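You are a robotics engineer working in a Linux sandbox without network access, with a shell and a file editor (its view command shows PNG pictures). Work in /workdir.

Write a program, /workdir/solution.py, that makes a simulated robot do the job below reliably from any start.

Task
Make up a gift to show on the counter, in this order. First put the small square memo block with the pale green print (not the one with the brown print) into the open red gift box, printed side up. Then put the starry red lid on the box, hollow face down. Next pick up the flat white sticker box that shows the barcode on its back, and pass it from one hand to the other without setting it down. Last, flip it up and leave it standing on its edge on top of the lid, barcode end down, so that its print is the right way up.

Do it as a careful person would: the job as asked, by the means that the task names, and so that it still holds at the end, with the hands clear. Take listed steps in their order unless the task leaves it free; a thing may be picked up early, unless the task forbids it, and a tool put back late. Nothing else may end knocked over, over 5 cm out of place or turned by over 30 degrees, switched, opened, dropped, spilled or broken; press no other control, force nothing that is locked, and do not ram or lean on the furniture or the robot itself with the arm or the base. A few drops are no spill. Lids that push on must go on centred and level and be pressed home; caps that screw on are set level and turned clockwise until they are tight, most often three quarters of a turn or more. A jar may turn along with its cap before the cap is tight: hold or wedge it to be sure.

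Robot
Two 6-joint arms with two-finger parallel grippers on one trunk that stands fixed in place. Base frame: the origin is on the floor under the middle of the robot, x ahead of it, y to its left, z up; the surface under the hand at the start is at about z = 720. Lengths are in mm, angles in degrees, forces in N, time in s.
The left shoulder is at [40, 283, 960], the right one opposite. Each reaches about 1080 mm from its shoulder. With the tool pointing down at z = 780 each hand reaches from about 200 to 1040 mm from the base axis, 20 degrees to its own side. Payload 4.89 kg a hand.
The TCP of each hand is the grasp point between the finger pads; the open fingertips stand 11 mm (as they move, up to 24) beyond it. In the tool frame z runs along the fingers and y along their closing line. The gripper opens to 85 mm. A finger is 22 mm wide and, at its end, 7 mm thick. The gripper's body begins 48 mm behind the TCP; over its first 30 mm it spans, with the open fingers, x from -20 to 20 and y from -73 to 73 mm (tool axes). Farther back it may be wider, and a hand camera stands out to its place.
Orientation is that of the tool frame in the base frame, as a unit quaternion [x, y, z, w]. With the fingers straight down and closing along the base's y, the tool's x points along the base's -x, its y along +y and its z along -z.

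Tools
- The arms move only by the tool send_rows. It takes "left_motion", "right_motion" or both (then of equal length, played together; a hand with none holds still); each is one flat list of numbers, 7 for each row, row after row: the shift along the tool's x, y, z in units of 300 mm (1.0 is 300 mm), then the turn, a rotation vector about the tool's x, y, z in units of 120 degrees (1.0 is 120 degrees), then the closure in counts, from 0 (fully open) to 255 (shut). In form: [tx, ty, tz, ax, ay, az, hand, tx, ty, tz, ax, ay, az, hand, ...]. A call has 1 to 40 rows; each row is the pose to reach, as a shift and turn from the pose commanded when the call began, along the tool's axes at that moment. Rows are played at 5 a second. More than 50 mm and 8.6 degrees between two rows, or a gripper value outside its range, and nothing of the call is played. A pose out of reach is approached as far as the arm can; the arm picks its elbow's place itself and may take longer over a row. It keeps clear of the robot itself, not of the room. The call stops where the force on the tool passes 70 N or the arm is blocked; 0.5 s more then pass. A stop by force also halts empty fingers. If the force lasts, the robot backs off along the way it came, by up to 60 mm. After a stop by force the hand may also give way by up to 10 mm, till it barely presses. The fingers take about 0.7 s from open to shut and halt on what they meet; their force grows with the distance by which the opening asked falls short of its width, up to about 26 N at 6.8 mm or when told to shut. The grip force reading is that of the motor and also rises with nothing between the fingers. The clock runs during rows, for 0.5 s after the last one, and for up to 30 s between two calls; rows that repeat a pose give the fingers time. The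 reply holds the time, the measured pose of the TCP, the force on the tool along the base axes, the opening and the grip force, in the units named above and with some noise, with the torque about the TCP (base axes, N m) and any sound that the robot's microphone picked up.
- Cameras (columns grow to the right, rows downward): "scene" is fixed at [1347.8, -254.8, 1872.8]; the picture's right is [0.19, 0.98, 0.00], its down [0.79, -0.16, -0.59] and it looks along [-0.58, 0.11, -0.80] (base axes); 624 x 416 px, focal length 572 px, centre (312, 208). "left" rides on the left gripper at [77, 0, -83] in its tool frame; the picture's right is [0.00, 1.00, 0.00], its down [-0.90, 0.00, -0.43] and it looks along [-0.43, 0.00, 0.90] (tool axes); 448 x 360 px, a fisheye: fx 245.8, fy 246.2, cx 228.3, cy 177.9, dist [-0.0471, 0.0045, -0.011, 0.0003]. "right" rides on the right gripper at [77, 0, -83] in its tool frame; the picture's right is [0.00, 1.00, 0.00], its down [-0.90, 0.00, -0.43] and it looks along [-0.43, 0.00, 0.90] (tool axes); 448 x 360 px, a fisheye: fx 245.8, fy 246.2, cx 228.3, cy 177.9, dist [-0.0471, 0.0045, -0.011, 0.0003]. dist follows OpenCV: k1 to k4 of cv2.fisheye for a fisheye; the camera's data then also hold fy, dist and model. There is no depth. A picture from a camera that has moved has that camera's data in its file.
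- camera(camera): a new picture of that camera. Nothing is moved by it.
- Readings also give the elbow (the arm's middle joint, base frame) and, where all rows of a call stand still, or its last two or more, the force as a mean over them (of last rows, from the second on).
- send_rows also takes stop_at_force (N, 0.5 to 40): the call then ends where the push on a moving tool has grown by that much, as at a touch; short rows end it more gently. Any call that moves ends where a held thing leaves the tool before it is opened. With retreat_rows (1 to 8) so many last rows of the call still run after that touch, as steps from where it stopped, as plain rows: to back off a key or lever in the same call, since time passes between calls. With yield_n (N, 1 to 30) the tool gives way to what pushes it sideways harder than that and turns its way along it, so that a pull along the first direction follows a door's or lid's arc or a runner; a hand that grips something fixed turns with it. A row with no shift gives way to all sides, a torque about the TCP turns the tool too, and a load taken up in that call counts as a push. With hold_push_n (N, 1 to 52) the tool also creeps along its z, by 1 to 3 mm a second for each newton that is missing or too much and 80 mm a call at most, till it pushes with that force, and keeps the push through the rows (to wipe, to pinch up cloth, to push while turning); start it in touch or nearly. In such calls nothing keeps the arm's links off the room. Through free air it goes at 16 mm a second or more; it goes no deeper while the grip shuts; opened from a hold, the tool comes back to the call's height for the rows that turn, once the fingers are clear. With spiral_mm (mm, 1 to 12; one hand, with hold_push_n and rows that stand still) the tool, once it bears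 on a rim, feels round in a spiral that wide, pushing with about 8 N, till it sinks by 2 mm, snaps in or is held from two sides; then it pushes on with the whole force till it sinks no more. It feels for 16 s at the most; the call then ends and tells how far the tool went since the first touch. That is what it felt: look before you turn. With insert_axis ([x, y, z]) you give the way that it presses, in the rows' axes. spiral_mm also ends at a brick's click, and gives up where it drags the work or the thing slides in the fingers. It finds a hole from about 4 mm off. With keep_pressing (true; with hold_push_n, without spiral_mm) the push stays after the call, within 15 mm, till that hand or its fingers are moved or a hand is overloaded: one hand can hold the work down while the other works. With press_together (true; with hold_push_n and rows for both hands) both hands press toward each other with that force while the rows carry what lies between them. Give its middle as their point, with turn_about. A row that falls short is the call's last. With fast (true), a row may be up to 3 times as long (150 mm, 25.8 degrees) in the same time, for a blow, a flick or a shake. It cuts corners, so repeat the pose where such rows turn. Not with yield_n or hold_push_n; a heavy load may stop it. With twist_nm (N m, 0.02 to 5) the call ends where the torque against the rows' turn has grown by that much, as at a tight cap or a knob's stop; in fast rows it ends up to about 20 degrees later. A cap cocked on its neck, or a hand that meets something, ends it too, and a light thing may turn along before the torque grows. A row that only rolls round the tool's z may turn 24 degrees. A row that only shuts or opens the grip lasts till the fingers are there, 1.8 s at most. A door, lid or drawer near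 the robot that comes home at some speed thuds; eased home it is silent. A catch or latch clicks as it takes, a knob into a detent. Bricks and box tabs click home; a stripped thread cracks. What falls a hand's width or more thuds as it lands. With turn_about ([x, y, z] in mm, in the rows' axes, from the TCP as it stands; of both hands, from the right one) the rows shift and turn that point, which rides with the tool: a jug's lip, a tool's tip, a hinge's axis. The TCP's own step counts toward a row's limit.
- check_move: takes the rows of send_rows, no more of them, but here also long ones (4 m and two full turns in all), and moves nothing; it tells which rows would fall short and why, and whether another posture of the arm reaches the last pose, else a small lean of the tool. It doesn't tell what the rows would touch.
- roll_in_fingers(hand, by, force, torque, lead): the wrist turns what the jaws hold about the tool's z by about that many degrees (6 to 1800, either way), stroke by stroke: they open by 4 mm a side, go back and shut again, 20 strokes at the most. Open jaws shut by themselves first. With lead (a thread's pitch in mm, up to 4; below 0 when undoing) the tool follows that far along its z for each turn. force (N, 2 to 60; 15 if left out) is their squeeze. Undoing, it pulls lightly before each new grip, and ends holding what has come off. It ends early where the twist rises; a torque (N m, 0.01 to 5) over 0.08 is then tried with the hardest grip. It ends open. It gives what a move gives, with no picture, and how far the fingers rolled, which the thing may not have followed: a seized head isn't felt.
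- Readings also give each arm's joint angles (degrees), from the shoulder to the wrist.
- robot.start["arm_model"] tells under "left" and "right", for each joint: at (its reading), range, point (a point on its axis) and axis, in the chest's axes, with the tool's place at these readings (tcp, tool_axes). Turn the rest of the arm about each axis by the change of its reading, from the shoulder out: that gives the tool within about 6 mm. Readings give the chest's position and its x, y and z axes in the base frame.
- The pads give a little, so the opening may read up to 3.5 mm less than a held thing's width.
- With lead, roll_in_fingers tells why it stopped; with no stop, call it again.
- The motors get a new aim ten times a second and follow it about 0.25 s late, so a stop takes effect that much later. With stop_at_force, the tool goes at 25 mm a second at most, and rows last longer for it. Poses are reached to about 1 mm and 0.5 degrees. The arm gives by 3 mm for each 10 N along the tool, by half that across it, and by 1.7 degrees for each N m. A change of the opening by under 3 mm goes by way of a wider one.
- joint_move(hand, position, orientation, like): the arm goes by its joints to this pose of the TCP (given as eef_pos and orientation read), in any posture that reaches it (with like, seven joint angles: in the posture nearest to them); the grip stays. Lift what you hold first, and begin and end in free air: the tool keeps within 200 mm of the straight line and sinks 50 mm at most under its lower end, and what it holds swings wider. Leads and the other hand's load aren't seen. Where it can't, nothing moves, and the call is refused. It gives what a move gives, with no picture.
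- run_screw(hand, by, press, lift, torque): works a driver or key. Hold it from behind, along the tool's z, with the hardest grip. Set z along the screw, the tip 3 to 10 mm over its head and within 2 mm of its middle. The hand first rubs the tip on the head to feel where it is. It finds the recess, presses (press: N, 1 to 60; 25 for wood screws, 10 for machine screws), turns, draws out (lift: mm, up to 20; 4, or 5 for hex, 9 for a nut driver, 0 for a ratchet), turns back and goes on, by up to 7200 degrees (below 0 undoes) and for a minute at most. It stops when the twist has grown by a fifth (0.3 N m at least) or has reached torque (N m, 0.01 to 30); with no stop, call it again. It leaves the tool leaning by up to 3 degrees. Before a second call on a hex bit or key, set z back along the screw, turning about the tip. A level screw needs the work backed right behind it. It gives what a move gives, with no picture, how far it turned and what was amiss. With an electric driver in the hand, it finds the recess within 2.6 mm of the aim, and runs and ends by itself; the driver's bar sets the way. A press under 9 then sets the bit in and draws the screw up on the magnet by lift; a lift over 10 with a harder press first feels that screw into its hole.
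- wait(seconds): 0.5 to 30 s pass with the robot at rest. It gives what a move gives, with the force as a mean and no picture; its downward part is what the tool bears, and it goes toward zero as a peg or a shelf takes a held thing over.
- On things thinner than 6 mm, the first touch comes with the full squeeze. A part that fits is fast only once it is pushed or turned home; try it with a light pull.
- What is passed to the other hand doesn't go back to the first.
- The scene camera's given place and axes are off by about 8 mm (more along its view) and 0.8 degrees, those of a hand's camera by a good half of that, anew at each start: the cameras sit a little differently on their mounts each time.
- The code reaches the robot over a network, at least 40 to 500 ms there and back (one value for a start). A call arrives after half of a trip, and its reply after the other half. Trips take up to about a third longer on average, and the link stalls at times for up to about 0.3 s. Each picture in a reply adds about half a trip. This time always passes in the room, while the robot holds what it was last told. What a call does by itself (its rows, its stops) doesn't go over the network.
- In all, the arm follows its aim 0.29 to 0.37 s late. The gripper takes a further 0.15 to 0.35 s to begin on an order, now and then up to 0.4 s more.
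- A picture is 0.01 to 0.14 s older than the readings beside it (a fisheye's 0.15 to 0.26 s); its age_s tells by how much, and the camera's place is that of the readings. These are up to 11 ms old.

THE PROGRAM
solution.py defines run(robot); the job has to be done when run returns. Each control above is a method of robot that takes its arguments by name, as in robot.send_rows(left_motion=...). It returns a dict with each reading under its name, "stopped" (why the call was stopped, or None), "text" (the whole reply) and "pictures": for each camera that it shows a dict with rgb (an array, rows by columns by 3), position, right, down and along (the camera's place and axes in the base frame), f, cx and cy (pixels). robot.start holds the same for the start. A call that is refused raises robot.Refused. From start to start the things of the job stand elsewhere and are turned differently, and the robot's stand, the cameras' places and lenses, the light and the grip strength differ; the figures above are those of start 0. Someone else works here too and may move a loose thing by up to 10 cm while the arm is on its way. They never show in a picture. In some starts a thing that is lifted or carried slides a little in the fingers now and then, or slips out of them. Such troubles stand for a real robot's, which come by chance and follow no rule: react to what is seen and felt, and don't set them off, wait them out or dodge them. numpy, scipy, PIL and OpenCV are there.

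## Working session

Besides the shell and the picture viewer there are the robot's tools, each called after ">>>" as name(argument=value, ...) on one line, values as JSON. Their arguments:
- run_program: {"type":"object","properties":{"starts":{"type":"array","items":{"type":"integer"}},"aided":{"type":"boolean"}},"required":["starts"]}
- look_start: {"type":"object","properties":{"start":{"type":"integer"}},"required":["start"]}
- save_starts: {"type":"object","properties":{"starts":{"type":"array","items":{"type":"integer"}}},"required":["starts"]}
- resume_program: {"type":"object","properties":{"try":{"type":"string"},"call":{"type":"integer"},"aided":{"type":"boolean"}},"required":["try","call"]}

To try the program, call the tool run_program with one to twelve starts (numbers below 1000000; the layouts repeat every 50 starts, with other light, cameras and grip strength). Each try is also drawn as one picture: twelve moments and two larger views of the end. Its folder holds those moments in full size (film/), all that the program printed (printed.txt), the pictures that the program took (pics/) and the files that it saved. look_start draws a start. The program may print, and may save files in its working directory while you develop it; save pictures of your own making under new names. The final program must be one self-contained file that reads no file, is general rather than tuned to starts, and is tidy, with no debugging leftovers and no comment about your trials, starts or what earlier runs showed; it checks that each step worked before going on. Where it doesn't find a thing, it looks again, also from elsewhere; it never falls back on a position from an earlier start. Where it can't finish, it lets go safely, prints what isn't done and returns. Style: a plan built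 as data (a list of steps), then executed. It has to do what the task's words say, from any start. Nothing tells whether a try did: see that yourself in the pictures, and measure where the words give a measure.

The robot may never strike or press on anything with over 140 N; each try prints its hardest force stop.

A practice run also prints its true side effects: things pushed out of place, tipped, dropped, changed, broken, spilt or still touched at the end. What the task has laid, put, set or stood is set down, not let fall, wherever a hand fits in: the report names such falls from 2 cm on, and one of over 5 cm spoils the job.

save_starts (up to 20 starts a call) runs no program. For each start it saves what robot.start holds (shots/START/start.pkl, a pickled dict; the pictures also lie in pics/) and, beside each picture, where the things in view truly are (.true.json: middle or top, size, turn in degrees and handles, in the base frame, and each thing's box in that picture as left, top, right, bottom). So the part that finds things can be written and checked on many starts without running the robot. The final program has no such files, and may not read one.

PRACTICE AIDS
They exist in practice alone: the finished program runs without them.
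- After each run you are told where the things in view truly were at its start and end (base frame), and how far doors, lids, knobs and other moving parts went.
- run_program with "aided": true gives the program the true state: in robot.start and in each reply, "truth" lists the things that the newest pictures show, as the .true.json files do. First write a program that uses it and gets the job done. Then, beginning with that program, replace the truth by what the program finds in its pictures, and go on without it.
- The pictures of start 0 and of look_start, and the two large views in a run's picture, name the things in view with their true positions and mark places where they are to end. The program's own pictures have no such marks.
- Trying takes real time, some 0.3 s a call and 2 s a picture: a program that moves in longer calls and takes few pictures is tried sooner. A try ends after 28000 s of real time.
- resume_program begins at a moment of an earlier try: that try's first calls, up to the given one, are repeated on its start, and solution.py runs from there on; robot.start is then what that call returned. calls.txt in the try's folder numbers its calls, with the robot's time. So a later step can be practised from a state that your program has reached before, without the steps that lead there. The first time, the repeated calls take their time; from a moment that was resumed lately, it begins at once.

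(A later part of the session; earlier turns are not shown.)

```bash
cd /workdir && wc -l src/*.py dev/*.py && cat src/p1_geometry.py
```

```text
   259 src/p1_geometry.py
   325 src/p2_vision.py
   145 src/p3_scene.py
   103 src/p4_arms.py
   115 src/p5_work.py
   297 src/p6_moves.py
   350 src/p7_worker.py
   530 src/p8_steps.py
    49 dev/base.py
     8 dev/cat.py
    66 dev/dbg.py
    17 dev/e1.py
    52 dev/e2.py
    42 dev/e3.py
    65 dev/e4.py
    24 dev/e5.py
     9 dev/e6.py
    25 dev/e7.py
     8 dev/ed.py
    25 dev/f1.py
    17 dev/f2.py
    24 dev/h1.py
    31 dev/kin.py
     8 dev/mk.py
    83 dev/mock.py
     8 dev/o1.py
    15 dev/o2.py
    16 dev/o3.py
     9 dev/o4.py
    25 dev/o5.py
    10 dev/o6.py
    61 dev/off.py
   269 dev/p2_old.py
     8 dev/rows.py
     9 dev/sheet.py
    21 dev/sm.py
     6 dev/sv.py
     7 dev/t1.py
    10 dev/tab.py
    31 dev/vt.py
    17 dev/vt2.py
    14 dev/vt3.py
    19 dev/vt4.py
    69 dev/vt5.py
    11 dev/vt6.py
  3312 total
"""Makes up a gift on the counter with two arms.

The memo block goes into the gift box, the lid onto the box, and the sticker box is
passed from hand to hand and stood on the lid. The lid and the sticker box are wider
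than a jaw: the lid is carried between both hands, and the sticker box is slid over the
counter's edge to be pinched there. Lengths are in mm, angles in degrees, forces in N.
"""
from dataclasses import dataclass, replace
from itertools import islice, product
from typing import Callable

import cv2
import numpy as np
from scipy import ndimage
from scipy.spatial.transform import Rotation

COUNTER = 720.0
MEMO, BOX, LID, GIFT, STICKER = "memo block", "gift box", "lid", "closed box", "sticker box"
RED = (BOX, LID, GIFT)
# A thing's frame lies in its middle, z through its upper face. The sticker box's z goes
# through its back and its x toward the barcode end.
SIZE = {
    MEMO: np.array([70.0, 70.0, 22.0]),
    BOX: np.array([150.0, 110.0, 60.0]),
    LID: np.array([158.0, 118.0, 20.0]),
    GIFT: np.array([158.0, 118.0, 62.0]),
    STICKER: np.array([148.0, 125.0, 18.0]),
}
WALL = 2.0


class Trouble(Exception):
    """Something did not go as planned; the step may be tried again."""


class Slip(Trouble):
    """The robot felt something leave a hand."""


# ------------------------------------------------------------------------------ poses

X, Y, Z = np.eye(3)
DOWN = np.diag([-1.0, 1.0, -1.0])


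def unit(v):
    return v / np.maximum(np.linalg.norm(v, axis=-1, keepdims=True), 1e-9)


def dot(a, b):
    return np.sum(a * b, axis=-1)


def turn(axis, degrees):
    return Rotation.from_rotvec(np.multiply.outer(np.radians(degrees), axis)).as_matrix()


UPRIGHT, OVERTURNED = np.eye(3), turn(X, 180)
ON_EDGE = [turn(axis, degrees) for degrees in (90, -90) for axis in (X, Y)]
RESTS = [UPRIGHT, OVERTURNED, *ON_EDGE]


def pose(position=(0, 0, 0), axes=np.eye(3)):
    position, axes = np.asarray(position, float), np.asarray(axes, float)
    T = np.zeros(np.broadcast_shapes(position.shape[:-1], axes.shape[:-2]) + (4, 4))
    T[..., :3, :3], T[..., :3, 3], T[..., 3, 3] = axes, position, 1.0
    return T


def tool_pose(position, x, z):
    return pose(position, np.stack([x, np.cross(z, x), z], axis=-1))


def lying(name, x, y, yaw, on=COUNTER):
    return pose([x, y, on + SIZE[name][2] / 2], turn(Z, yaw))


def lies_on_counter(name, T):
    return abs(T[2, 2]) > 0.999 and place(T)[2] < COUNTER + SIZE[name][2] / 2 + 5


def place(T):
    return T[..., :3, 3]


def heading(T):
    return np.degrees(np.arctan2(T[..., 1, 0], T[..., 0, 0]))


def inverse(T):
    return np.linalg.inv(T)


def shifted(T, by):
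    return pose(place(T) + by, T[..., :3, :3])


def backed(T, distance):
    return shifted(T, -distance * T[..., :3, 2])


def nudged(T, step):
    """T shifted (mm) and turned (degrees) along its own axes."""
    return T @ pose(step[:3], Rotation.from_rotvec(step[3:], degrees=True).as_matrix())


def carried(T, points):
    return points @ np.swapaxes(T[..., :3, :3], -1, -2) + T[..., None, :3, 3]


def apart(A, B):
    """Distance and angle between two poses."""
    angle = Rotation.from_matrix(A[:3, :3].T @ B[:3, :3]).magnitude()
    return np.linalg.norm(place(A) - place(B)), np.degrees(angle)


def between(A, B, shares):
    vector = Rotation.from_matrix(A[:3, :3].T @ B[:3, :3]).as_rotvec()
    axes = A[:3, :3] @ Rotation.from_rotvec(np.multiply.outer(shares, vector)).as_matrix()
    return pose(place(A) + np.multiply.outer(shares, place(B) - place(A)), axes)


def wrapped(degrees, period=360.0):
    return (degrees + period / 2) % period - period / 2


# ------------------------------------------------------------------------------- arms

HANDS = ("left", "right")
OTHER = {"left": "right", "right": "left"}
MIRROR = {"left": np.array([1.0, 1.0, 1.0]), "right": np.array([1.0, -1.0, 1.0])}
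SHOULDER = np.array([60.0, 420.0, 960.0])
UPPER_ARM, FOREARM, WRIST_SIDE, WRIST_LINK, HAND_LENGTH = 425.0, 392.0, 134.0, 100.0, 242.1
JOINT_LOW = np.array([-160.0, -80.0, 18.0, -55.0, 20.0, -166.0])
JOINT_HIGH = np.array([160.0, 102.0, 154.0, 258.0, 160.0, 166.0])
JAW = 85.0
CAMERA = np.array([77.0, 0.0, -83.0])


def arm_plane(swing):
    """The level directions along the left arm's plane and out of it."""
    c, s = np.cos(swing), np.sin(swing)
    return np.stack([c, -s, 0 * c], axis=-1), np.stack([s, c, 0 * c], axis=-1)


def joints(hand, T):
    """Joint angles for tool poses; out of reach the elbow comes out below zero."""
    m = MIRROR[hand]
    x, z = T[..., :3, 0] * m, T[..., :3, 2] * m
    wrist = place(T) * m - HAND_LENGTH * z - SHOULDER
    radius = np.maximum(np.hypot(wrist[..., 0], wrist[..., 1]), WRIST_SIDE)
    swing = -np.arctan2(wrist[..., 1], wrist[..., 0]) - np.arcsin(WRIST_SIDE / radius)
    ahead, out = arm_plane(swing)
    link = unit(np.cross(z, out))
    end = wrist - WRIST_LINK * link
    u, h = dot(end, ahead), end[..., 2]
    cosine = (u * u + h * h - UPPER_ARM**2 - FOREARM**2) / (2 * UPPER_ARM * FOREARM)
    elbow = np.arccos(np.clip(cosine, -1, 1))
    lift = np.arctan2(u, h) - np.arctan2(FOREARM * np.sin(elbow), UPPER_ARM + FOREARM * np.cos(elbow))
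    pitch = lift + elbow + np.pi / 2 - np.arctan2(dot(link, ahead), link[..., 2])
    pitch = (pitch + 1.3) % (2 * np.pi) - 1.3
    tilt = np.arccos(np.clip(-dot(z, out), -1, 1))
    roll = np.arctan2(dot(x, np.cross(z, link)), -dot(x, link))
    elbow = elbow - np.maximum(cosine - 1, 0)
    return np.degrees(np.stack([swing, lift, elbow, pitch, tilt, roll], axis=-1))


def joint_room(q):
    return np.minimum(q - JOINT_LOW, JOINT_HIGH - q).min(axis=-1)


def arm_frames(hand, q):
    """The tool's pose and balls (x, y, z, radius) that cover the arm with some to spare."""
    swing, lift, bend, pitch, tilt, roll = np.moveaxis(np.radians(q), -1, 0)
    ahead, out = arm_plane(swing)

    def from_vertical(angle):
        return np.sin(angle)[..., None] * ahead + np.cos(angle)[..., None] * Z

    elbow = SHOULDER + UPPER_ARM * from_vertical(lift)
    end = elbow + FOREARM * from_vertical(lift + bend)
    link = from_vertical(lift + bend + np.pi / 2 - pitch)
    inner = end - WRIST_SIDE * out
    wrist = inner + WRIST_LINK * link
    z = -np.cos(tilt)[..., None] * out + np.sin(tilt)[..., None] * np.cross(out, link)
    x = -np.cos(roll)[..., None] * link + np.sin(roll)[..., None] * np.cross(z, link)
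    limbs = [
        (SHOULDER - 138 * out, elbow - 138 * out, 6, 68),
        (elbow - 175 * out, elbow, 3, 74),
        (elbow, end, 8, 53),
        (end + 20 * out, inner, 4, 53),
        (inner - 22 * link, wrist, 4, 53),
        (wrist - 22 * z, wrist + 70 * z, 3, 53),
    ]
    m = MIRROR[hand]
    centres = np.stack([a + (b - a) * s for a, b, n, _ in limbs for s in np.linspace(0, 1, n)], axis=-2) * m
    radii = np.concatenate([np.full(n, float(r)) for _, _, n, r in limbs])
    return tool_pose((wrist + HAND_LENGTH * z) * m, x * m, z * m), with_radii(centres, radii)


def with_radii(centres, radii):
    return np.concatenate([centres, np.broadcast_to(radii, centres.shape[:-1])[..., None]], axis=-1)


def moved_balls(T, balls):
    return with_radii(carried(T, balls[..., :3]), balls[..., 3])


def fingertip(opening):
    """How far the fingertips stand beyond the TCP."""
    return np.sqrt(57.15**2 - (opening / 2 - 5.9) ** 2) - 32.85


def gripper_balls(opening):
    h, t = np.asarray(opening) / 2, fingertip(opening)
    finger = [
        (7, h + 3.7, t - 4, 4), (7, h + 3.7, t - 13, 4), (6, h + 7, t - 24, 7), (6, h + 8, t - 37, 8),
        (3, h + 20, t - 52, 12), (13, h - 3, t - 47, 7), (3, h / 2 + 38, -72, 14), (5, 20, -72, 18),
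    ]
    balls = [(sx * x, sy * y, z, r) for x, y, z, r in finger for sx in (-1, 1) for sy in (-1, 1)]
    balls += [(0, 0, -105, 40), (0, 0, -140, 42), (-45, 0, -115, 20), (50, 0, -110, 12), (74, 0, -92, 20)]
    return np.moveaxis(np.array([[value + 0 * h for value in ball] for ball in balls]), (0, 1), (-2, -1))


def thing_balls(name):
    """Balls that fill a flat thing."""
    a, b, r = SIZE[name] / 2
    xs, ys = (np.linspace(0.7 * r - s, s - 0.7 * r, int(s // 12) + 1) for s in (a, b))
    return np.array([(x, y, 0, r) for x in xs for y in ys])


GRIPPER, LONG_LINKS = slice(0, 37), slice(37, 54)


def body_balls(hand, q, opening):
    T, arm = arm_frames(hand, q)
    return np.concatenate([moved_balls(T, gripper_balls(opening)), arm], axis=-2)


def room_between(a, b, wary=0.0):
    """The least gap between two sets of balls, in units of the gap that they should keep."""
    p, q = a[..., :3], b[..., :3]
    squares = dot(p, p)[..., :, None] + dot(q, q)[..., None, :] - 2 * p @ np.swapaxes(q, -1, -2)
    radii = a[..., :, None, 3] + b[..., None, :, 3]
    wanted = 4 + radii / 4 + np.asarray(wary)[..., None, None]
    return ((np.sqrt(np.abs(squares)) - radii) / wanted).min(axis=(-1, -2))


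def distance_to_block(points, T, size):
    beyond = np.abs((points - place(T)) @ T[:3, :3]) - np.asarray(size) / 2
    return np.linalg.norm(np.maximum(beyond, 0), axis=-1) + np.minimum(beyond.max(axis=-1), 0)


def distance_to_thing(points, name, T):
    outside = distance_to_block(points, T, SIZE[name])
    if name != BOX:
        return outside
    hollow = distance_to_block(points, shifted(T, Z * (WALL + 100)), SIZE[BOX] + [-2 * WALL, -2 * WALL, 200])
    return np.maximum(outside, -hollow)
```

```bash
cd /workdir && cat src/p4_arms.py
```

```text
# ------------------------------------------------------------------------------ motion

CAMERAS = (*HANDS, "scene")
MOST_ROWS = 40
FINE = np.linspace(0, 1, 600)


def paced(paths, mm, degrees):
    """Rows along finely sampled paths, at most `mm` and `degrees` apart, easing in and out."""
    strides = []
    for path in paths.values():
        turns = Rotation.from_matrix(np.swapaxes(path[:-1, :3, :3], 1, 2) @ path[1:, :3, :3]).magnitude()
        strides += [np.linalg.norm(np.diff(place(path), axis=0), axis=1) / mm, np.degrees(turns) / degrees]
    progress = np.concatenate([[0], np.cumsum(np.max(strides, axis=0) + 1e-9)])
    rows = np.arange(1, int(progress[-1]) + 4)
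    reached = np.cumsum(np.minimum(np.minimum(rows, rows[::-1]), 3))
    picks = np.searchsorted(progress, progress[-1] * reached / reached[-1]).clip(0, len(progress) - 1)
    return {hand: path[picks] for hand, path in paths.items()}


class Arms:
    """The robot's arms and cameras, driven in the base frame."""

    def __init__(self, robot):
        self.robot, self.reading = robot, robot.start
        self.asked = dict.fromkeys(HANDS, JAW)
        self.mounts = {camera: np.zeros(6) for camera in CAMERAS}

    def tool(self, hand):
        axes = Rotation.from_quat(self.reading[f"{hand}_orientation"]).as_matrix()
        return pose(self.reading[f"{hand}_eef_pos"], axes)

    def opening(self, hand):
        return float(np.clip(self.reading[f"{hand}_gripper_width"], 0, JAW))

    def force(self, hand):
        return np.array(self.reading.get(f"{hand}_mean force", self.reading[f"{hand}_contact_force"]))

    def wrench(self, about):
        """The force on both tools together, and its moment (N mm) about a point."""
        self.reading = self.robot.wait(seconds=0.6)
        moments = [1000 * np.array(self.reading[f"{hand}_moment"])
                   + np.cross(place(self.tool(hand)) - about, self.force(hand)) for hand in HANDS]
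        return np.concatenate([sum(self.force(hand) for hand in HANDS), sum(moments)])

    def balls(self, hand):
        return body_balls(hand, joints(hand, self.tool(hand)), self.opening(hand))

    def rows(self, hand, base, path):
        steps = inverse(base) @ path
        turns = Rotation.from_matrix(steps[:, :3, :3]).as_rotvec(degrees=True)
        closure = np.full(len(path), round(3 * (JAW - self.asked[hand])))
        return {f"{hand}_motion": np.column_stack([place(steps) / 300, turns / 120, closure]).ravel().tolist()}

    def can_follow(self, hand, path):
        """Whether the robot itself expects to reach all along the path."""
        picks = np.linspace(0, len(path) - 1, min(len(path), MOST_ROWS)).round().astype(int)
        return "fall short" not in self.robot.check_move(**self.rows(hand, self.tool(hand), path[picks]))["text"]

    def play(self, paths, **options):
        """Plays rows of tool poses. Tells whether they ended at the touch that was asked for."""
        bases = {hand: self.tool(hand) for hand in paths}
        for first in range(0, len(next(iter(paths.values()))), MOST_ROWS):
            motions = {}
            for hand, path in paths.items():
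                part = path[first:first + MOST_ROWS]
                motions.update(self.rows(hand, bases[hand], part))
                bases[hand] = part[-1]
            self.reading = self.robot.send_rows(**motions, **options)
            reason = self.reading["stopped"]
            if reason and "stop_at_force" in options and "as was asked" in reason:
                return True
            if reason:
                raise (Slip if "left the tool" in reason else Trouble)(reason)
        return False

    def move(self, goals, mm=40.0, degrees=7.5, **options):
        """Moves in straight lines, `mm` a row at most."""
        paths = {hand: between(self.tool(hand), goal, FINE) for hand, goal in goals.items()}
        return self.play(paced(paths, mm, degrees), **options)

    def move_off(self, goals, mm):
        """Moves empty hands off something that they touch."""
        try:
            self.move(goals, mm)
        except Slip:
            self.move(goals, mm)

    def stay(self, hands, rows, **options):
        self.play({hand: np.repeat(self.tool(hand)[None], rows, axis=0) for hand in hands}, **options)

    def grip(self, hand, opening):
        self.asked[hand] = opening
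        self.stay([hand], 1)

    def look(self, cameras, cover=()):
        """New pictures; `cover` is what else but the arms may be in the way."""
        self.reading = self.robot.wait(seconds=0.5)
        cover = np.concatenate([self.balls(hand) for hand in HANDS] + list(cover))
        return [View(camera, self.robot.camera(camera=camera)["pictures"][camera], self.mounts, cover)
                for camera in cameras]
```

```bash
cd /workdir && cat src/p5_work.py
```

```text
# ---------------------------------------------------------------------------- planning

NEVER = 100.0
SHUN = 3.0
ARM_WOBBLE = 6.0
OWN_ARM_GAP = np.array([0.0, 0.0, 0.0, 18.0])
TRUNK = (pose([45, 0, 770]), [250, 1080, 70]), (pose([0, 0, 700]), [160, 160, 1400])
# How far a route may first draw the tool back and lift it, and likewise at its end.
STAGES = [(0, 0), (0, 80), (0, 180), (0, 300), (90, 0), (90, 170)]
PARKED = {hand: pose(MIRROR[hand] * [430, 400, 1080], DOWN) for hand in HANDS}
# Where the left hand looks from (x, y, z, turn, lean); the right hand mirrors it.
SURVEY = [
    (560, 230, 1130, 0, 15), (780, 480, 1140, 0, 10), (800, 160, 1100, 0, 10),
    (740, 170, 1100, 80, 0), (720, 330, 1120, -70, 10), (790, 200, 1070, -150, 0),
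]


def strain_of(room):
    """Zero where there is room enough (one or more), rising steeply to NEVER where there is none."""
    return (1 / np.clip(room, 1 / 11, 1) - 1) ** 2 + np.clip(1 - 11 * room, 0, 40)


class Scene:
    """Where everything is, and how tight a place or a posture would be.

    `shunned` holds the tool poses at which a hand has met trouble during the present step.
    """

    def __init__(self, things, edge, clutter):
        self.things, self.edge, self.clutter = things, edge, clutter
        self.shunned = {hand: [] for hand in HANDS}

    def crowding(self, balls, without=(), wary=0.0):
        """How near the balls are to the room; `wary` widens the gap that they should keep."""
        centres, radii, wary = balls[..., :3], balls[..., 3], np.asarray(wary)
        blocks = (nudged(self.edge, [500, 0, -500, 0, 0, 0]), [1000, 3000, 1000]), *TRUNK
        distances = [distance_to_block(centres, *block) for block in blocks]
        distances += [distance_to_thing(centres, name, T) - ARM_WOBBLE * (radii > 30)
                      for name, T in self.things.items() if name not in without]
        room = ((np.min(distances, axis=0) - radii) / (1 + radii / 2 + wary[..., None])).min(axis=-1)
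        gap = (self.clutter.distance(centres) - radii).min(axis=-1) - wary / 2
        return strain_of(room) + 2 * np.maximum(1 - gap / 20, 0) ** 2

    def strain(self, hand, T, opening, without=(), beside=None, wary=0.0):
        """How near tool poses bring the arm to its limits, the room and the balls `beside` it."""
        q = joints(hand, T)
        strain = strain_of(joint_room(q) / 12)
        for spot in self.shunned[hand]:
            strain += SHUN * np.exp(-np.sum(((T - spot) / [0.4, 0.4, 0.4, 70]) ** 2, axis=(-1, -2)))
        able = strain < NEVER
        opening, wary = (np.broadcast_to(value, able.shape)[able] for value in (opening, wary))
        balls = body_balls(hand, q[able], opening)
        extra = strain_of(room_between(balls[:, GRIPPER] + OWN_ARM_GAP, balls[:, LONG_LINKS]))
        extra += self.crowding(balls, without, wary)
        if beside is not None:
            extra += strain_of(room_between(balls, beside, wary))
        strain[able] += extra
        return strain

    def snugness(self, name, T):
        """The crowding of a thing itself, a little above these poses."""
        return self.crowding(moved_balls(shifted(T, 8 * Z), thing_balls(name)), [name])


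def path_by_joints(hand, A, B, shares):
    start, end = joints(hand, A), joints(hand, B)
    return arm_frames(hand, start + np.multiply.outer(shares, end - start))[0]


def routes(hand, start, goal):
    """Finely sampled routes that keep within the joints' ranges, each with the effort it takes."""
    def stages(T):
        return [shifted(backed(T, back), up * Z) for back, up in STAGES]

    found, shares = [], np.linspace(0, 1, 80)
    for first, last, via, by_joints in product(stages(start), stages(goal), (0, 1), (0, 1)):
        ways = [start, first, *[PARKED[hand]] * via, last, goal]
        legs = [path_by_joints(hand, A, B, shares) if by_joints and 0 < index < len(ways) - 2 else between(A, B, shares)
                for index, (A, B) in enumerate(zip(ways, ways[1:]))]
        route = np.concatenate(legs)
        q = joints(hand, route)
        swings = np.abs(np.diff(q, axis=0)).max(axis=1)
        if swings.max() < 10 and joint_room(q).min() > min(joint_room(q[[0, -1]]).min(), 3) - 1:
            found.append((swings.sum() / 400, by_joints, route))
    return found


def search(views, name, beds, others, strict=True):
    """The thing's pose on one of the beds, or None."""
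    def taken(T):
        return any(other != name and {name, other} <= {*RED} and apart(T, at)[0] < 50 for other, at in others.items())

    guesses = sorted((guess for bed in beds for guess in rough_places(views, name, bed)), key=lambda pair: -pair[0])
    fits = [fit_thing(views, name, T, freedom(T)) for _, T in guesses[:5 + len(beds) // 2] if not taken(T)]
    fits = sorted((fit for fit in fits if fit.sure or not strict), key=lambda fit: -fit.support)
    return next((T for T in (as_printed(views, name, fit.pose) for fit in fits) if T is not None), None)


def make_out(views, overview):
    """Finds the things, calibrates the cameras on them and returns the scene."""
    for strict, names in ((False, (LID, BOX, STICKER)), (True, (LID, BOX, STICKER, MEMO))):
        things = {}
        for name in names:
            T = search(views, name, [OPEN_COUNTER], things, strict)
            if T is not None:
                things[name] = T
            elif strict:
                raise Trouble(f"the {name} is not found")
        if things:
            calibrate(views, things, HANDS, (3, 2) if strict else (9, 5, 3, 2))
    calibrate(views + overview, things, ["scene"], (16, 9, 5, 3, 2))
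    edge = counter_edge(views)
    return Scene(things, edge, Clutter(views + overview, things, edge))
```

```bash
cd /workdir && cat src/p6_moves.py
```

```text
# ------------------------------------------------------------------------------- holds

FINGER_WIDTH, FINGER_THICKNESS = 22.0, 7.0
RISE = 75.0
LID_GAP = 8.0
PINCH_OPENING, PINCH_APPROACH = 44.0, 65.0
WALL_OPENING = 28.0
OVER_EDGE = 21.0


@dataclass
class Holds:
    """Ways to hold a thing: for each hand in it, tool poses in the thing's frame and openings.

    `faults` is what speaks against each way, wherever the thing is.
    """

    name: str
    grips: dict
    openings: dict
    faults: np.ndarray

    @classmethod
    def of(cls, name, ways, faults=0.0):
        """From a list of {hand: (grip, opening)}."""
        grips, openings = ({hand: np.array([way[hand][i] for way in ways]) for hand in ways[0]} for i in (0, 1))
        return cls(name, grips, openings, np.zeros(len(ways)) + faults)

    def __getitem__(self, which):
        grips, openings = ({hand: part[hand][which] for hand in part} for part in (self.grips, self.openings))
        return Holds(self.name, grips, openings, self.faults[which])

    def way(self, index):
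        return {hand: (self.grips[hand][index], self.openings[hand][index]) for hand in self.grips}

    def strain(self, scene, poses):
        """The strain of each hold (rows) with the thing at each of the poses (columns)."""
        tools = {hand: poses @ grips[:, None] for hand, grips in self.grips.items()}
        strain = sum(scene.strain(hand, T, self.openings[hand][:, None], [self.name]) for hand, T in tools.items())
        if len(tools) == 2:
            rows, columns = np.nonzero(strain < NEVER)
            both = [body_balls(hand, joints(hand, T[rows, columns]), self.openings[hand][rows])
                    for hand, T in tools.items()]
            strain[rows, columns] += strain_of(room_between(*both))
        return strain + self.faults[:, None]

    def lifting_strain(self, scene, poses):
        return np.maximum(self.strain(scene, poses), self.strain(scene, shifted(poses, RISE * Z)))

    def twist(self, starts, ends):
        """For each hold, start and end: NEVER if two hands could not keep their hold on the way."""
        twist = np.zeros((len(self.faults), len(starts), len(ends)))
        for hand, grips in self.grips.items() if len(self.grips) == 2 else ():
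            first, last = (joints(hand, poses @ grips[:, None]) for poses in (starts, ends))
            twist += NEVER * (np.abs(first[:, :, None] - last[:, None]).max(axis=-1) > 150)
        return twist

    def backed(self, hand, distance):
        return replace(self, grips={**self.grips, hand: backed(self.grips[hand], distance)})


def tip_corners(axes, opening):
    """The fingertips' outer corners, from the TCP."""
    return np.array([(x * FINGER_WIDTH / 2, y * (opening / 2 + FINGER_THICKNESS), fingertip(opening))
                     for x, y in product((-1, 1), repeat=2)]) @ axes.T


def memo_holds(hand):
    """Grips on two sides of the memo block, the tool leaning about the line of closing."""
    ways, faults = [], []
    for side, lean in product(range(0, 360, 90), range(-180, 180, 12)):
        axes = turn(Z, side) @ turn(Y, lean) @ DOWN
        inward = np.sign(axes[2, 2])
        depth = SIZE[MEMO][2] / 2 - 4 - (inward * tip_corners(axes, SIZE[MEMO][0])[:, 2]).max()
        ways.append({hand: (pose(-8 * axes[:, 2] * [1, 1, 0] + inward * depth * Z, axes), SIZE[MEMO][0] + 10)})
        faults.append((wrapped(lean, 180) / 100) ** 2)
    return Holds.of(MEMO, ways, faults)


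def top_holds(name, T, hand):
    """Both fingertips set on the middle of the upper face of a thing at T."""
    opening, ways = min(60.0, SIZE[name][1] - 30), []
    face = pose(axes=UPRIGHT if T[2, 2] > 0 else OVERTURNED)
    for side, lean in product(range(0, 360, 15), (0, -15, 15, -30, 30)):
        axes = turn(Z, side) @ turn(Y, lean) @ DOWN
        tips = tip_corners(axes, opening)
        touch = tips[tips[:, 2] < tips[:, 2].min() + 0.5].mean(axis=0)
        ways.append({hand: (face @ pose(Z * SIZE[name][2] / 2 - touch, axes), opening)})
    return Holds.of(name, ways)


def wall_holds(hand):
    """Pinches on the open box's walls, from above."""
    ways = []
    for side, flip, lean in product(range(0, 360, 90), (90, -90), (0, -20, 20)):
        out = turn(Z, side) @ X
        position = out * (np.abs(out) @ SIZE[BOX] - WALL) / 2 + Z * (SIZE[BOX][2] / 2 + 4)
        ways.append({hand: (pose(position, turn(Z, side + flip) @ turn(Y, lean) @ DOWN), WALL_OPENING)})
    return Holds.of(BOX, ways)


def lid_grip(side, lean, tilt, roll, opening):
    """Fingertips just off the middle of a wall, the tool leaning outward and tilting along it."""
    axes = turn(X, tilt) @ turn(Y, lean) @ turn(Z, roll) @ DOWN
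    tips = tip_corners(axes, opening)
    touch = tips[tips[:, 0] < tips[:, 0].min() + 0.5].mean(axis=0)
    wall = np.abs(turn(Z, side) @ X) @ SIZE[LID] / 2
    height = max(3 - SIZE[LID][2] / 2 - tips[:, 2].min(), -touch[2])
    return pose(axes=turn(Z, side)) @ pose([wall + LID_GAP - touch[0], -touch[1], height], axes), opening


def lid_holds():
    """One hand bears on a wall with open fingers, the other opposite it with open or shut ones."""
    broad = [(lean, 0, 0, JAW) for lean in (26, 18, 34)]
    narrow = [(14, tilt, roll, 0.0) for tilt in (-15, 15, -30, 30, -45, 45) for roll in (-90, 90)]
    ways, faults = [], []
    for left, right in (*product(broad, broad), *product(broad, narrow), *product(narrow, broad)):
        for side in range(0, 360, 90):
            ways.append({"left": lid_grip(side, *left), "right": lid_grip(side + 180, *right)})
            faults.append(0.4 * (left in narrow or right in narrow) + 0.02 * (left != right))
    return Holds.of(LID, ways, faults)


def sticker_holds(hand):
    """Pinches round the sticker box's rim, the tool lying in its plane."""
    ways = []
    for side, along, slant, flip in product(range(0, 360, 90), (0, -21, 21, -42, 42), range(-45, 46, 15), (-1, 1)):
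        out = turn(Z, side) @ X
        z = turn(Z, slant) @ -out
        position = out * (np.abs(out) @ SIZE[STICKER] / 2 - (15 if side % 180 == 0 else 9)) + along * np.cross(Z, out)
        ways.append({hand: (tool_pose(position, flip * np.cross(Z, z), z), PINCH_OPENING)})
    return Holds.of(STICKER, ways)


# ------------------------------------------------------------------------------ places


def free_spots(scene, name, rests=(UPRIGHT,)):
    """Poses spread over the open counter where the thing could be set down."""
    count = 120 + 40 * len(rests)
    shares = np.outer(np.arange(1, 6 * count), [0.8191725, 0.6710436, 0.5497005]) % 1
    rests = np.resize(rests, (len(shares), 3, 3))
    positions = shares * [260, 700, 0] + [SIZE[name][0] * 0.6 + 15, -420, 0] + np.outer(
        np.abs(rests[:, 2]) @ SIZE[name] / 2, Z)
    spots = scene.edge @ pose(positions, turn(Z, 360 * shares[:, 2]) @ rests)
    padded = moved_balls(shifted(spots, 25 * Z), thing_balls(name) + [0, 0, 0, 8])
    return spots[scene.crowding(padded, [name]) < 0.3][:count]


def spots_at_edge(scene):
    """Poses of the sticker box in which it stands out over the counter's edge."""
    return np.array([scene.edge @ pose([OVER_EDGE, aside, SIZE[STICKER][2] / 2], turn(Z, yaw) @ rest)
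                     for aside, yaw, rest in product(range(-400, 401, 50), range(0, 360, 30), RESTS[:2])])


def places_in_box(scene):
    """Poses of the memo block on the box's floor."""
    floor = WALL + SIZE[MEMO][2] / 2 - SIZE[BOX][2] / 2
    return np.array([scene.things[BOX] @ pose([0, aside, floor], turn(Z, side + skew))
                     for aside, skew, side in product((0, -7, 7), (0, -10, 10), range(0, 360, 90))])


LID_ON_BOX = pose([0, 0, (SIZE[BOX][2] - SIZE[LID][2]) / 2 + WALL])


def seats_on(box):
    return box @ LID_ON_BOX @ pose(axes=turn(Z, np.array([0, 180])))


def stands_on_lid(scene):
    """Poses of the sticker box on its barcode end on the lid, and how far across the lid each is."""
    yaws = np.arange(0, 360, 15)
    poses = scene.things[GIFT] @ pose([0, 0, (SIZE[GIFT][2] + SIZE[STICKER][0]) / 2], turn(Z, yaws) @ turn(Y, 90))
    return poses, 1.5 * np.cos(np.radians(yaws)) ** 8


def well_inside(scene, name, poses):
    return carried(inverse(scene.edge), place(poses))[:, 0] > SIZE[name][0] / 2


def ring(radii):
    return np.array([turn(Z, angle) @ X * radius for radius, angle in product(radii, range(0, 360, 30))])


def slid(scene, name, offsets):
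    """The thing's poses after sliding by these offsets, and how tight the way there is."""
    T = scene.things[name]
    sweep = shifted(T, np.multiply.outer(np.linspace(0.1, 1, 10), offsets))
    return sweep[-1], np.maximum(scene.snugness(name, sweep).max(axis=0) - scene.snugness(name, T), 0)


# -------------------------------------------------------------- choosing the next move

AGAIN = 3.0
TOO_TIGHT = 40.0


@dataclass
class Move:
    """Take a thing with one of the holds and bring it to the target."""

    strain: float
    kind: str
    holds: Holds
    index: int
    target: np.ndarray


def best_moves(table, kind, holds, targets, count=1):
    cells = zip(*np.unravel_index(np.argsort(table, axis=None, kind="stable")[:count], table.shape))
    return [Move(table[row, column], kind, holds, row, targets[column]) for row, column in cells]


def slides(scene, name, targets, faults):
    """For each hand, the best way to draw the thing over the counter to one of the targets."""
    start, moves = scene.things[name], []
    order = np.argsort(faults)[:8]
    targets, faults = targets[order], faults[order]
    for hand in HANDS:
        holds = top_holds(name, start, hand)
        tools = start @ holds.grips[hand]
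        askew = (tools[:, :3, 1] @ unit(place(targets) - place(start)).T) ** 2 + (1 + tools[:, 2:3, 2])
        table = holds.lifting_strain(scene, start[None]) + holds.lifting_strain(scene, targets) + 2 * askew + faults
        moves += best_moves(table, "slide", holds, targets)
    return moves


def slides_off(scene, name):
    """Ways to draw a thing that leans or lies on another onto the open counter."""
    T, offsets = scene.things[name], ring((80, 120, 160))
    if abs(T[2, 2]) < 0.25:
        return []
    flat = shifted(lying(name, *place(T)[:2], heading(T)), offsets)
    uphill = -np.sign(T[2, 2]) * unit(offsets) @ T[:3, 2]
    faults = scene.snugness(name, flat) + NEVER * ~well_inside(scene, name, flat) + 4 * (1 + uphill)
    return slides(scene, name, shifted(T, offsets), faults + np.linalg.norm(offsets, axis=1) / 150 + AGAIN)


def ways_to(scene, holds, goals, faults=0.0):
    """Moves toward the goals: straight there, to a spot to change hold at, or a slide first."""
    name, start = holds.name, scene.things[holds.name]
    firsts = holds.lifting_strain(scene, start[None])
    ends = holds.lifting_strain(scene, goals) + faults
    moves = best_moves(firsts + ends + holds.twist(start[None], goals)[:, 0], "put", holds, goals, 12)
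    if moves[0].strain < AGAIN / 2:
        return moves
    takers, finishers = (np.argsort(strains.min(axis=1), kind="stable")[:24] for strains in (firsts, ends))

    def onward(some, poses):
        """The least strain of taking the thing from each of the poses to a goal."""
        lifts = holds[some].lifting_strain(scene, poses)
        return (lifts[:, :, None] + ends[some, None] + holds[some].twist(poses, goals)).min(axis=(0, 2))

    spots = free_spots(scene, name, RESTS if name == MEMO and start[2, 2] < 0.9 else [UPRIGHT])
    rest = np.minimum(onward(finishers, spots), ends.min() + AGAIN * (5 - spots[:, 2, 2]))
    detour = sum(np.linalg.norm(place(spots) - place(T), axis=-1) for T in (start, goals[0])) / 500
    table = firsts[takers] + holds[takers].lifting_strain(scene, spots) + holds[takers].twist(start[None], spots)[:, 0]
    moves += best_moves(table + rest + detour + AGAIN, "shift", holds[takers], spots, 12)
    if not lies_on_counter(name, start):
        return moves + [replace(move, strain=move.strain + 4 * AGAIN) for move in slides_off(scene, name)]

    offsets = ring((40, 80, 130))
    targets, tight = slid(scene, name, offsets)
    rest = np.minimum(onward(finishers, targets),
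                      holds.lifting_strain(scene, targets).min(axis=0) + ends.min() + AGAIN + 1)
    faults = rest + tight + NEVER * ~well_inside(scene, name, targets) + np.linalg.norm(offsets, axis=1) / 300
    return moves + slides(scene, name, targets, faults + AGAIN + 2 * AGAIN * (start[2, 2] < 0))


def box_nudges(scene, holds):
    """For each hand, the best small shift of the box to where the lid's holds have more room."""
    box, moves = scene.things[BOX], []
    targets = np.array([lying(BOX, *(place(box) + turn(Z, angle) @ X * 38)[:2], heading(box) + twist)
                        for angle, twist in product(range(0, 360, 45), (-20, 0, 20))])
    lid = scene.things[LID][None]
    takes = holds.lifting_strain(scene, lid)
    faults = []
    for target in targets:
        after = Scene({**scene.things, BOX: target}, scene.edge, scene.clutter)
        balls = moved_balls(shifted(target, -15 * Z), thing_balls(LID))
        firsts = np.minimum(takes + holds.twist(lid, seats_on(target))[:, 0], takes.min() + AGAIN + 1)
        faults.append((firsts + holds.lifting_strain(after, seats_on(target))).min() + scene.crowding(balls, [BOX]))
    faults = faults + NEVER * ~well_inside(scene, BOX, targets) + AGAIN / 2
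    for hand in HANDS:
        walls = wall_holds(hand)
        table = walls.lifting_strain(scene, box[None]) + walls.lifting_strain(scene, targets) + faults
        moves += best_moves(table, "nudge", walls, targets)
    return moves


def easiest(moves, what):
    move = min(moves, key=lambda move: move.strain, default=None)
    if move is None or move.strain > TOO_TIGHT:
        raise Trouble(f"no way to {what}")
    return move
```

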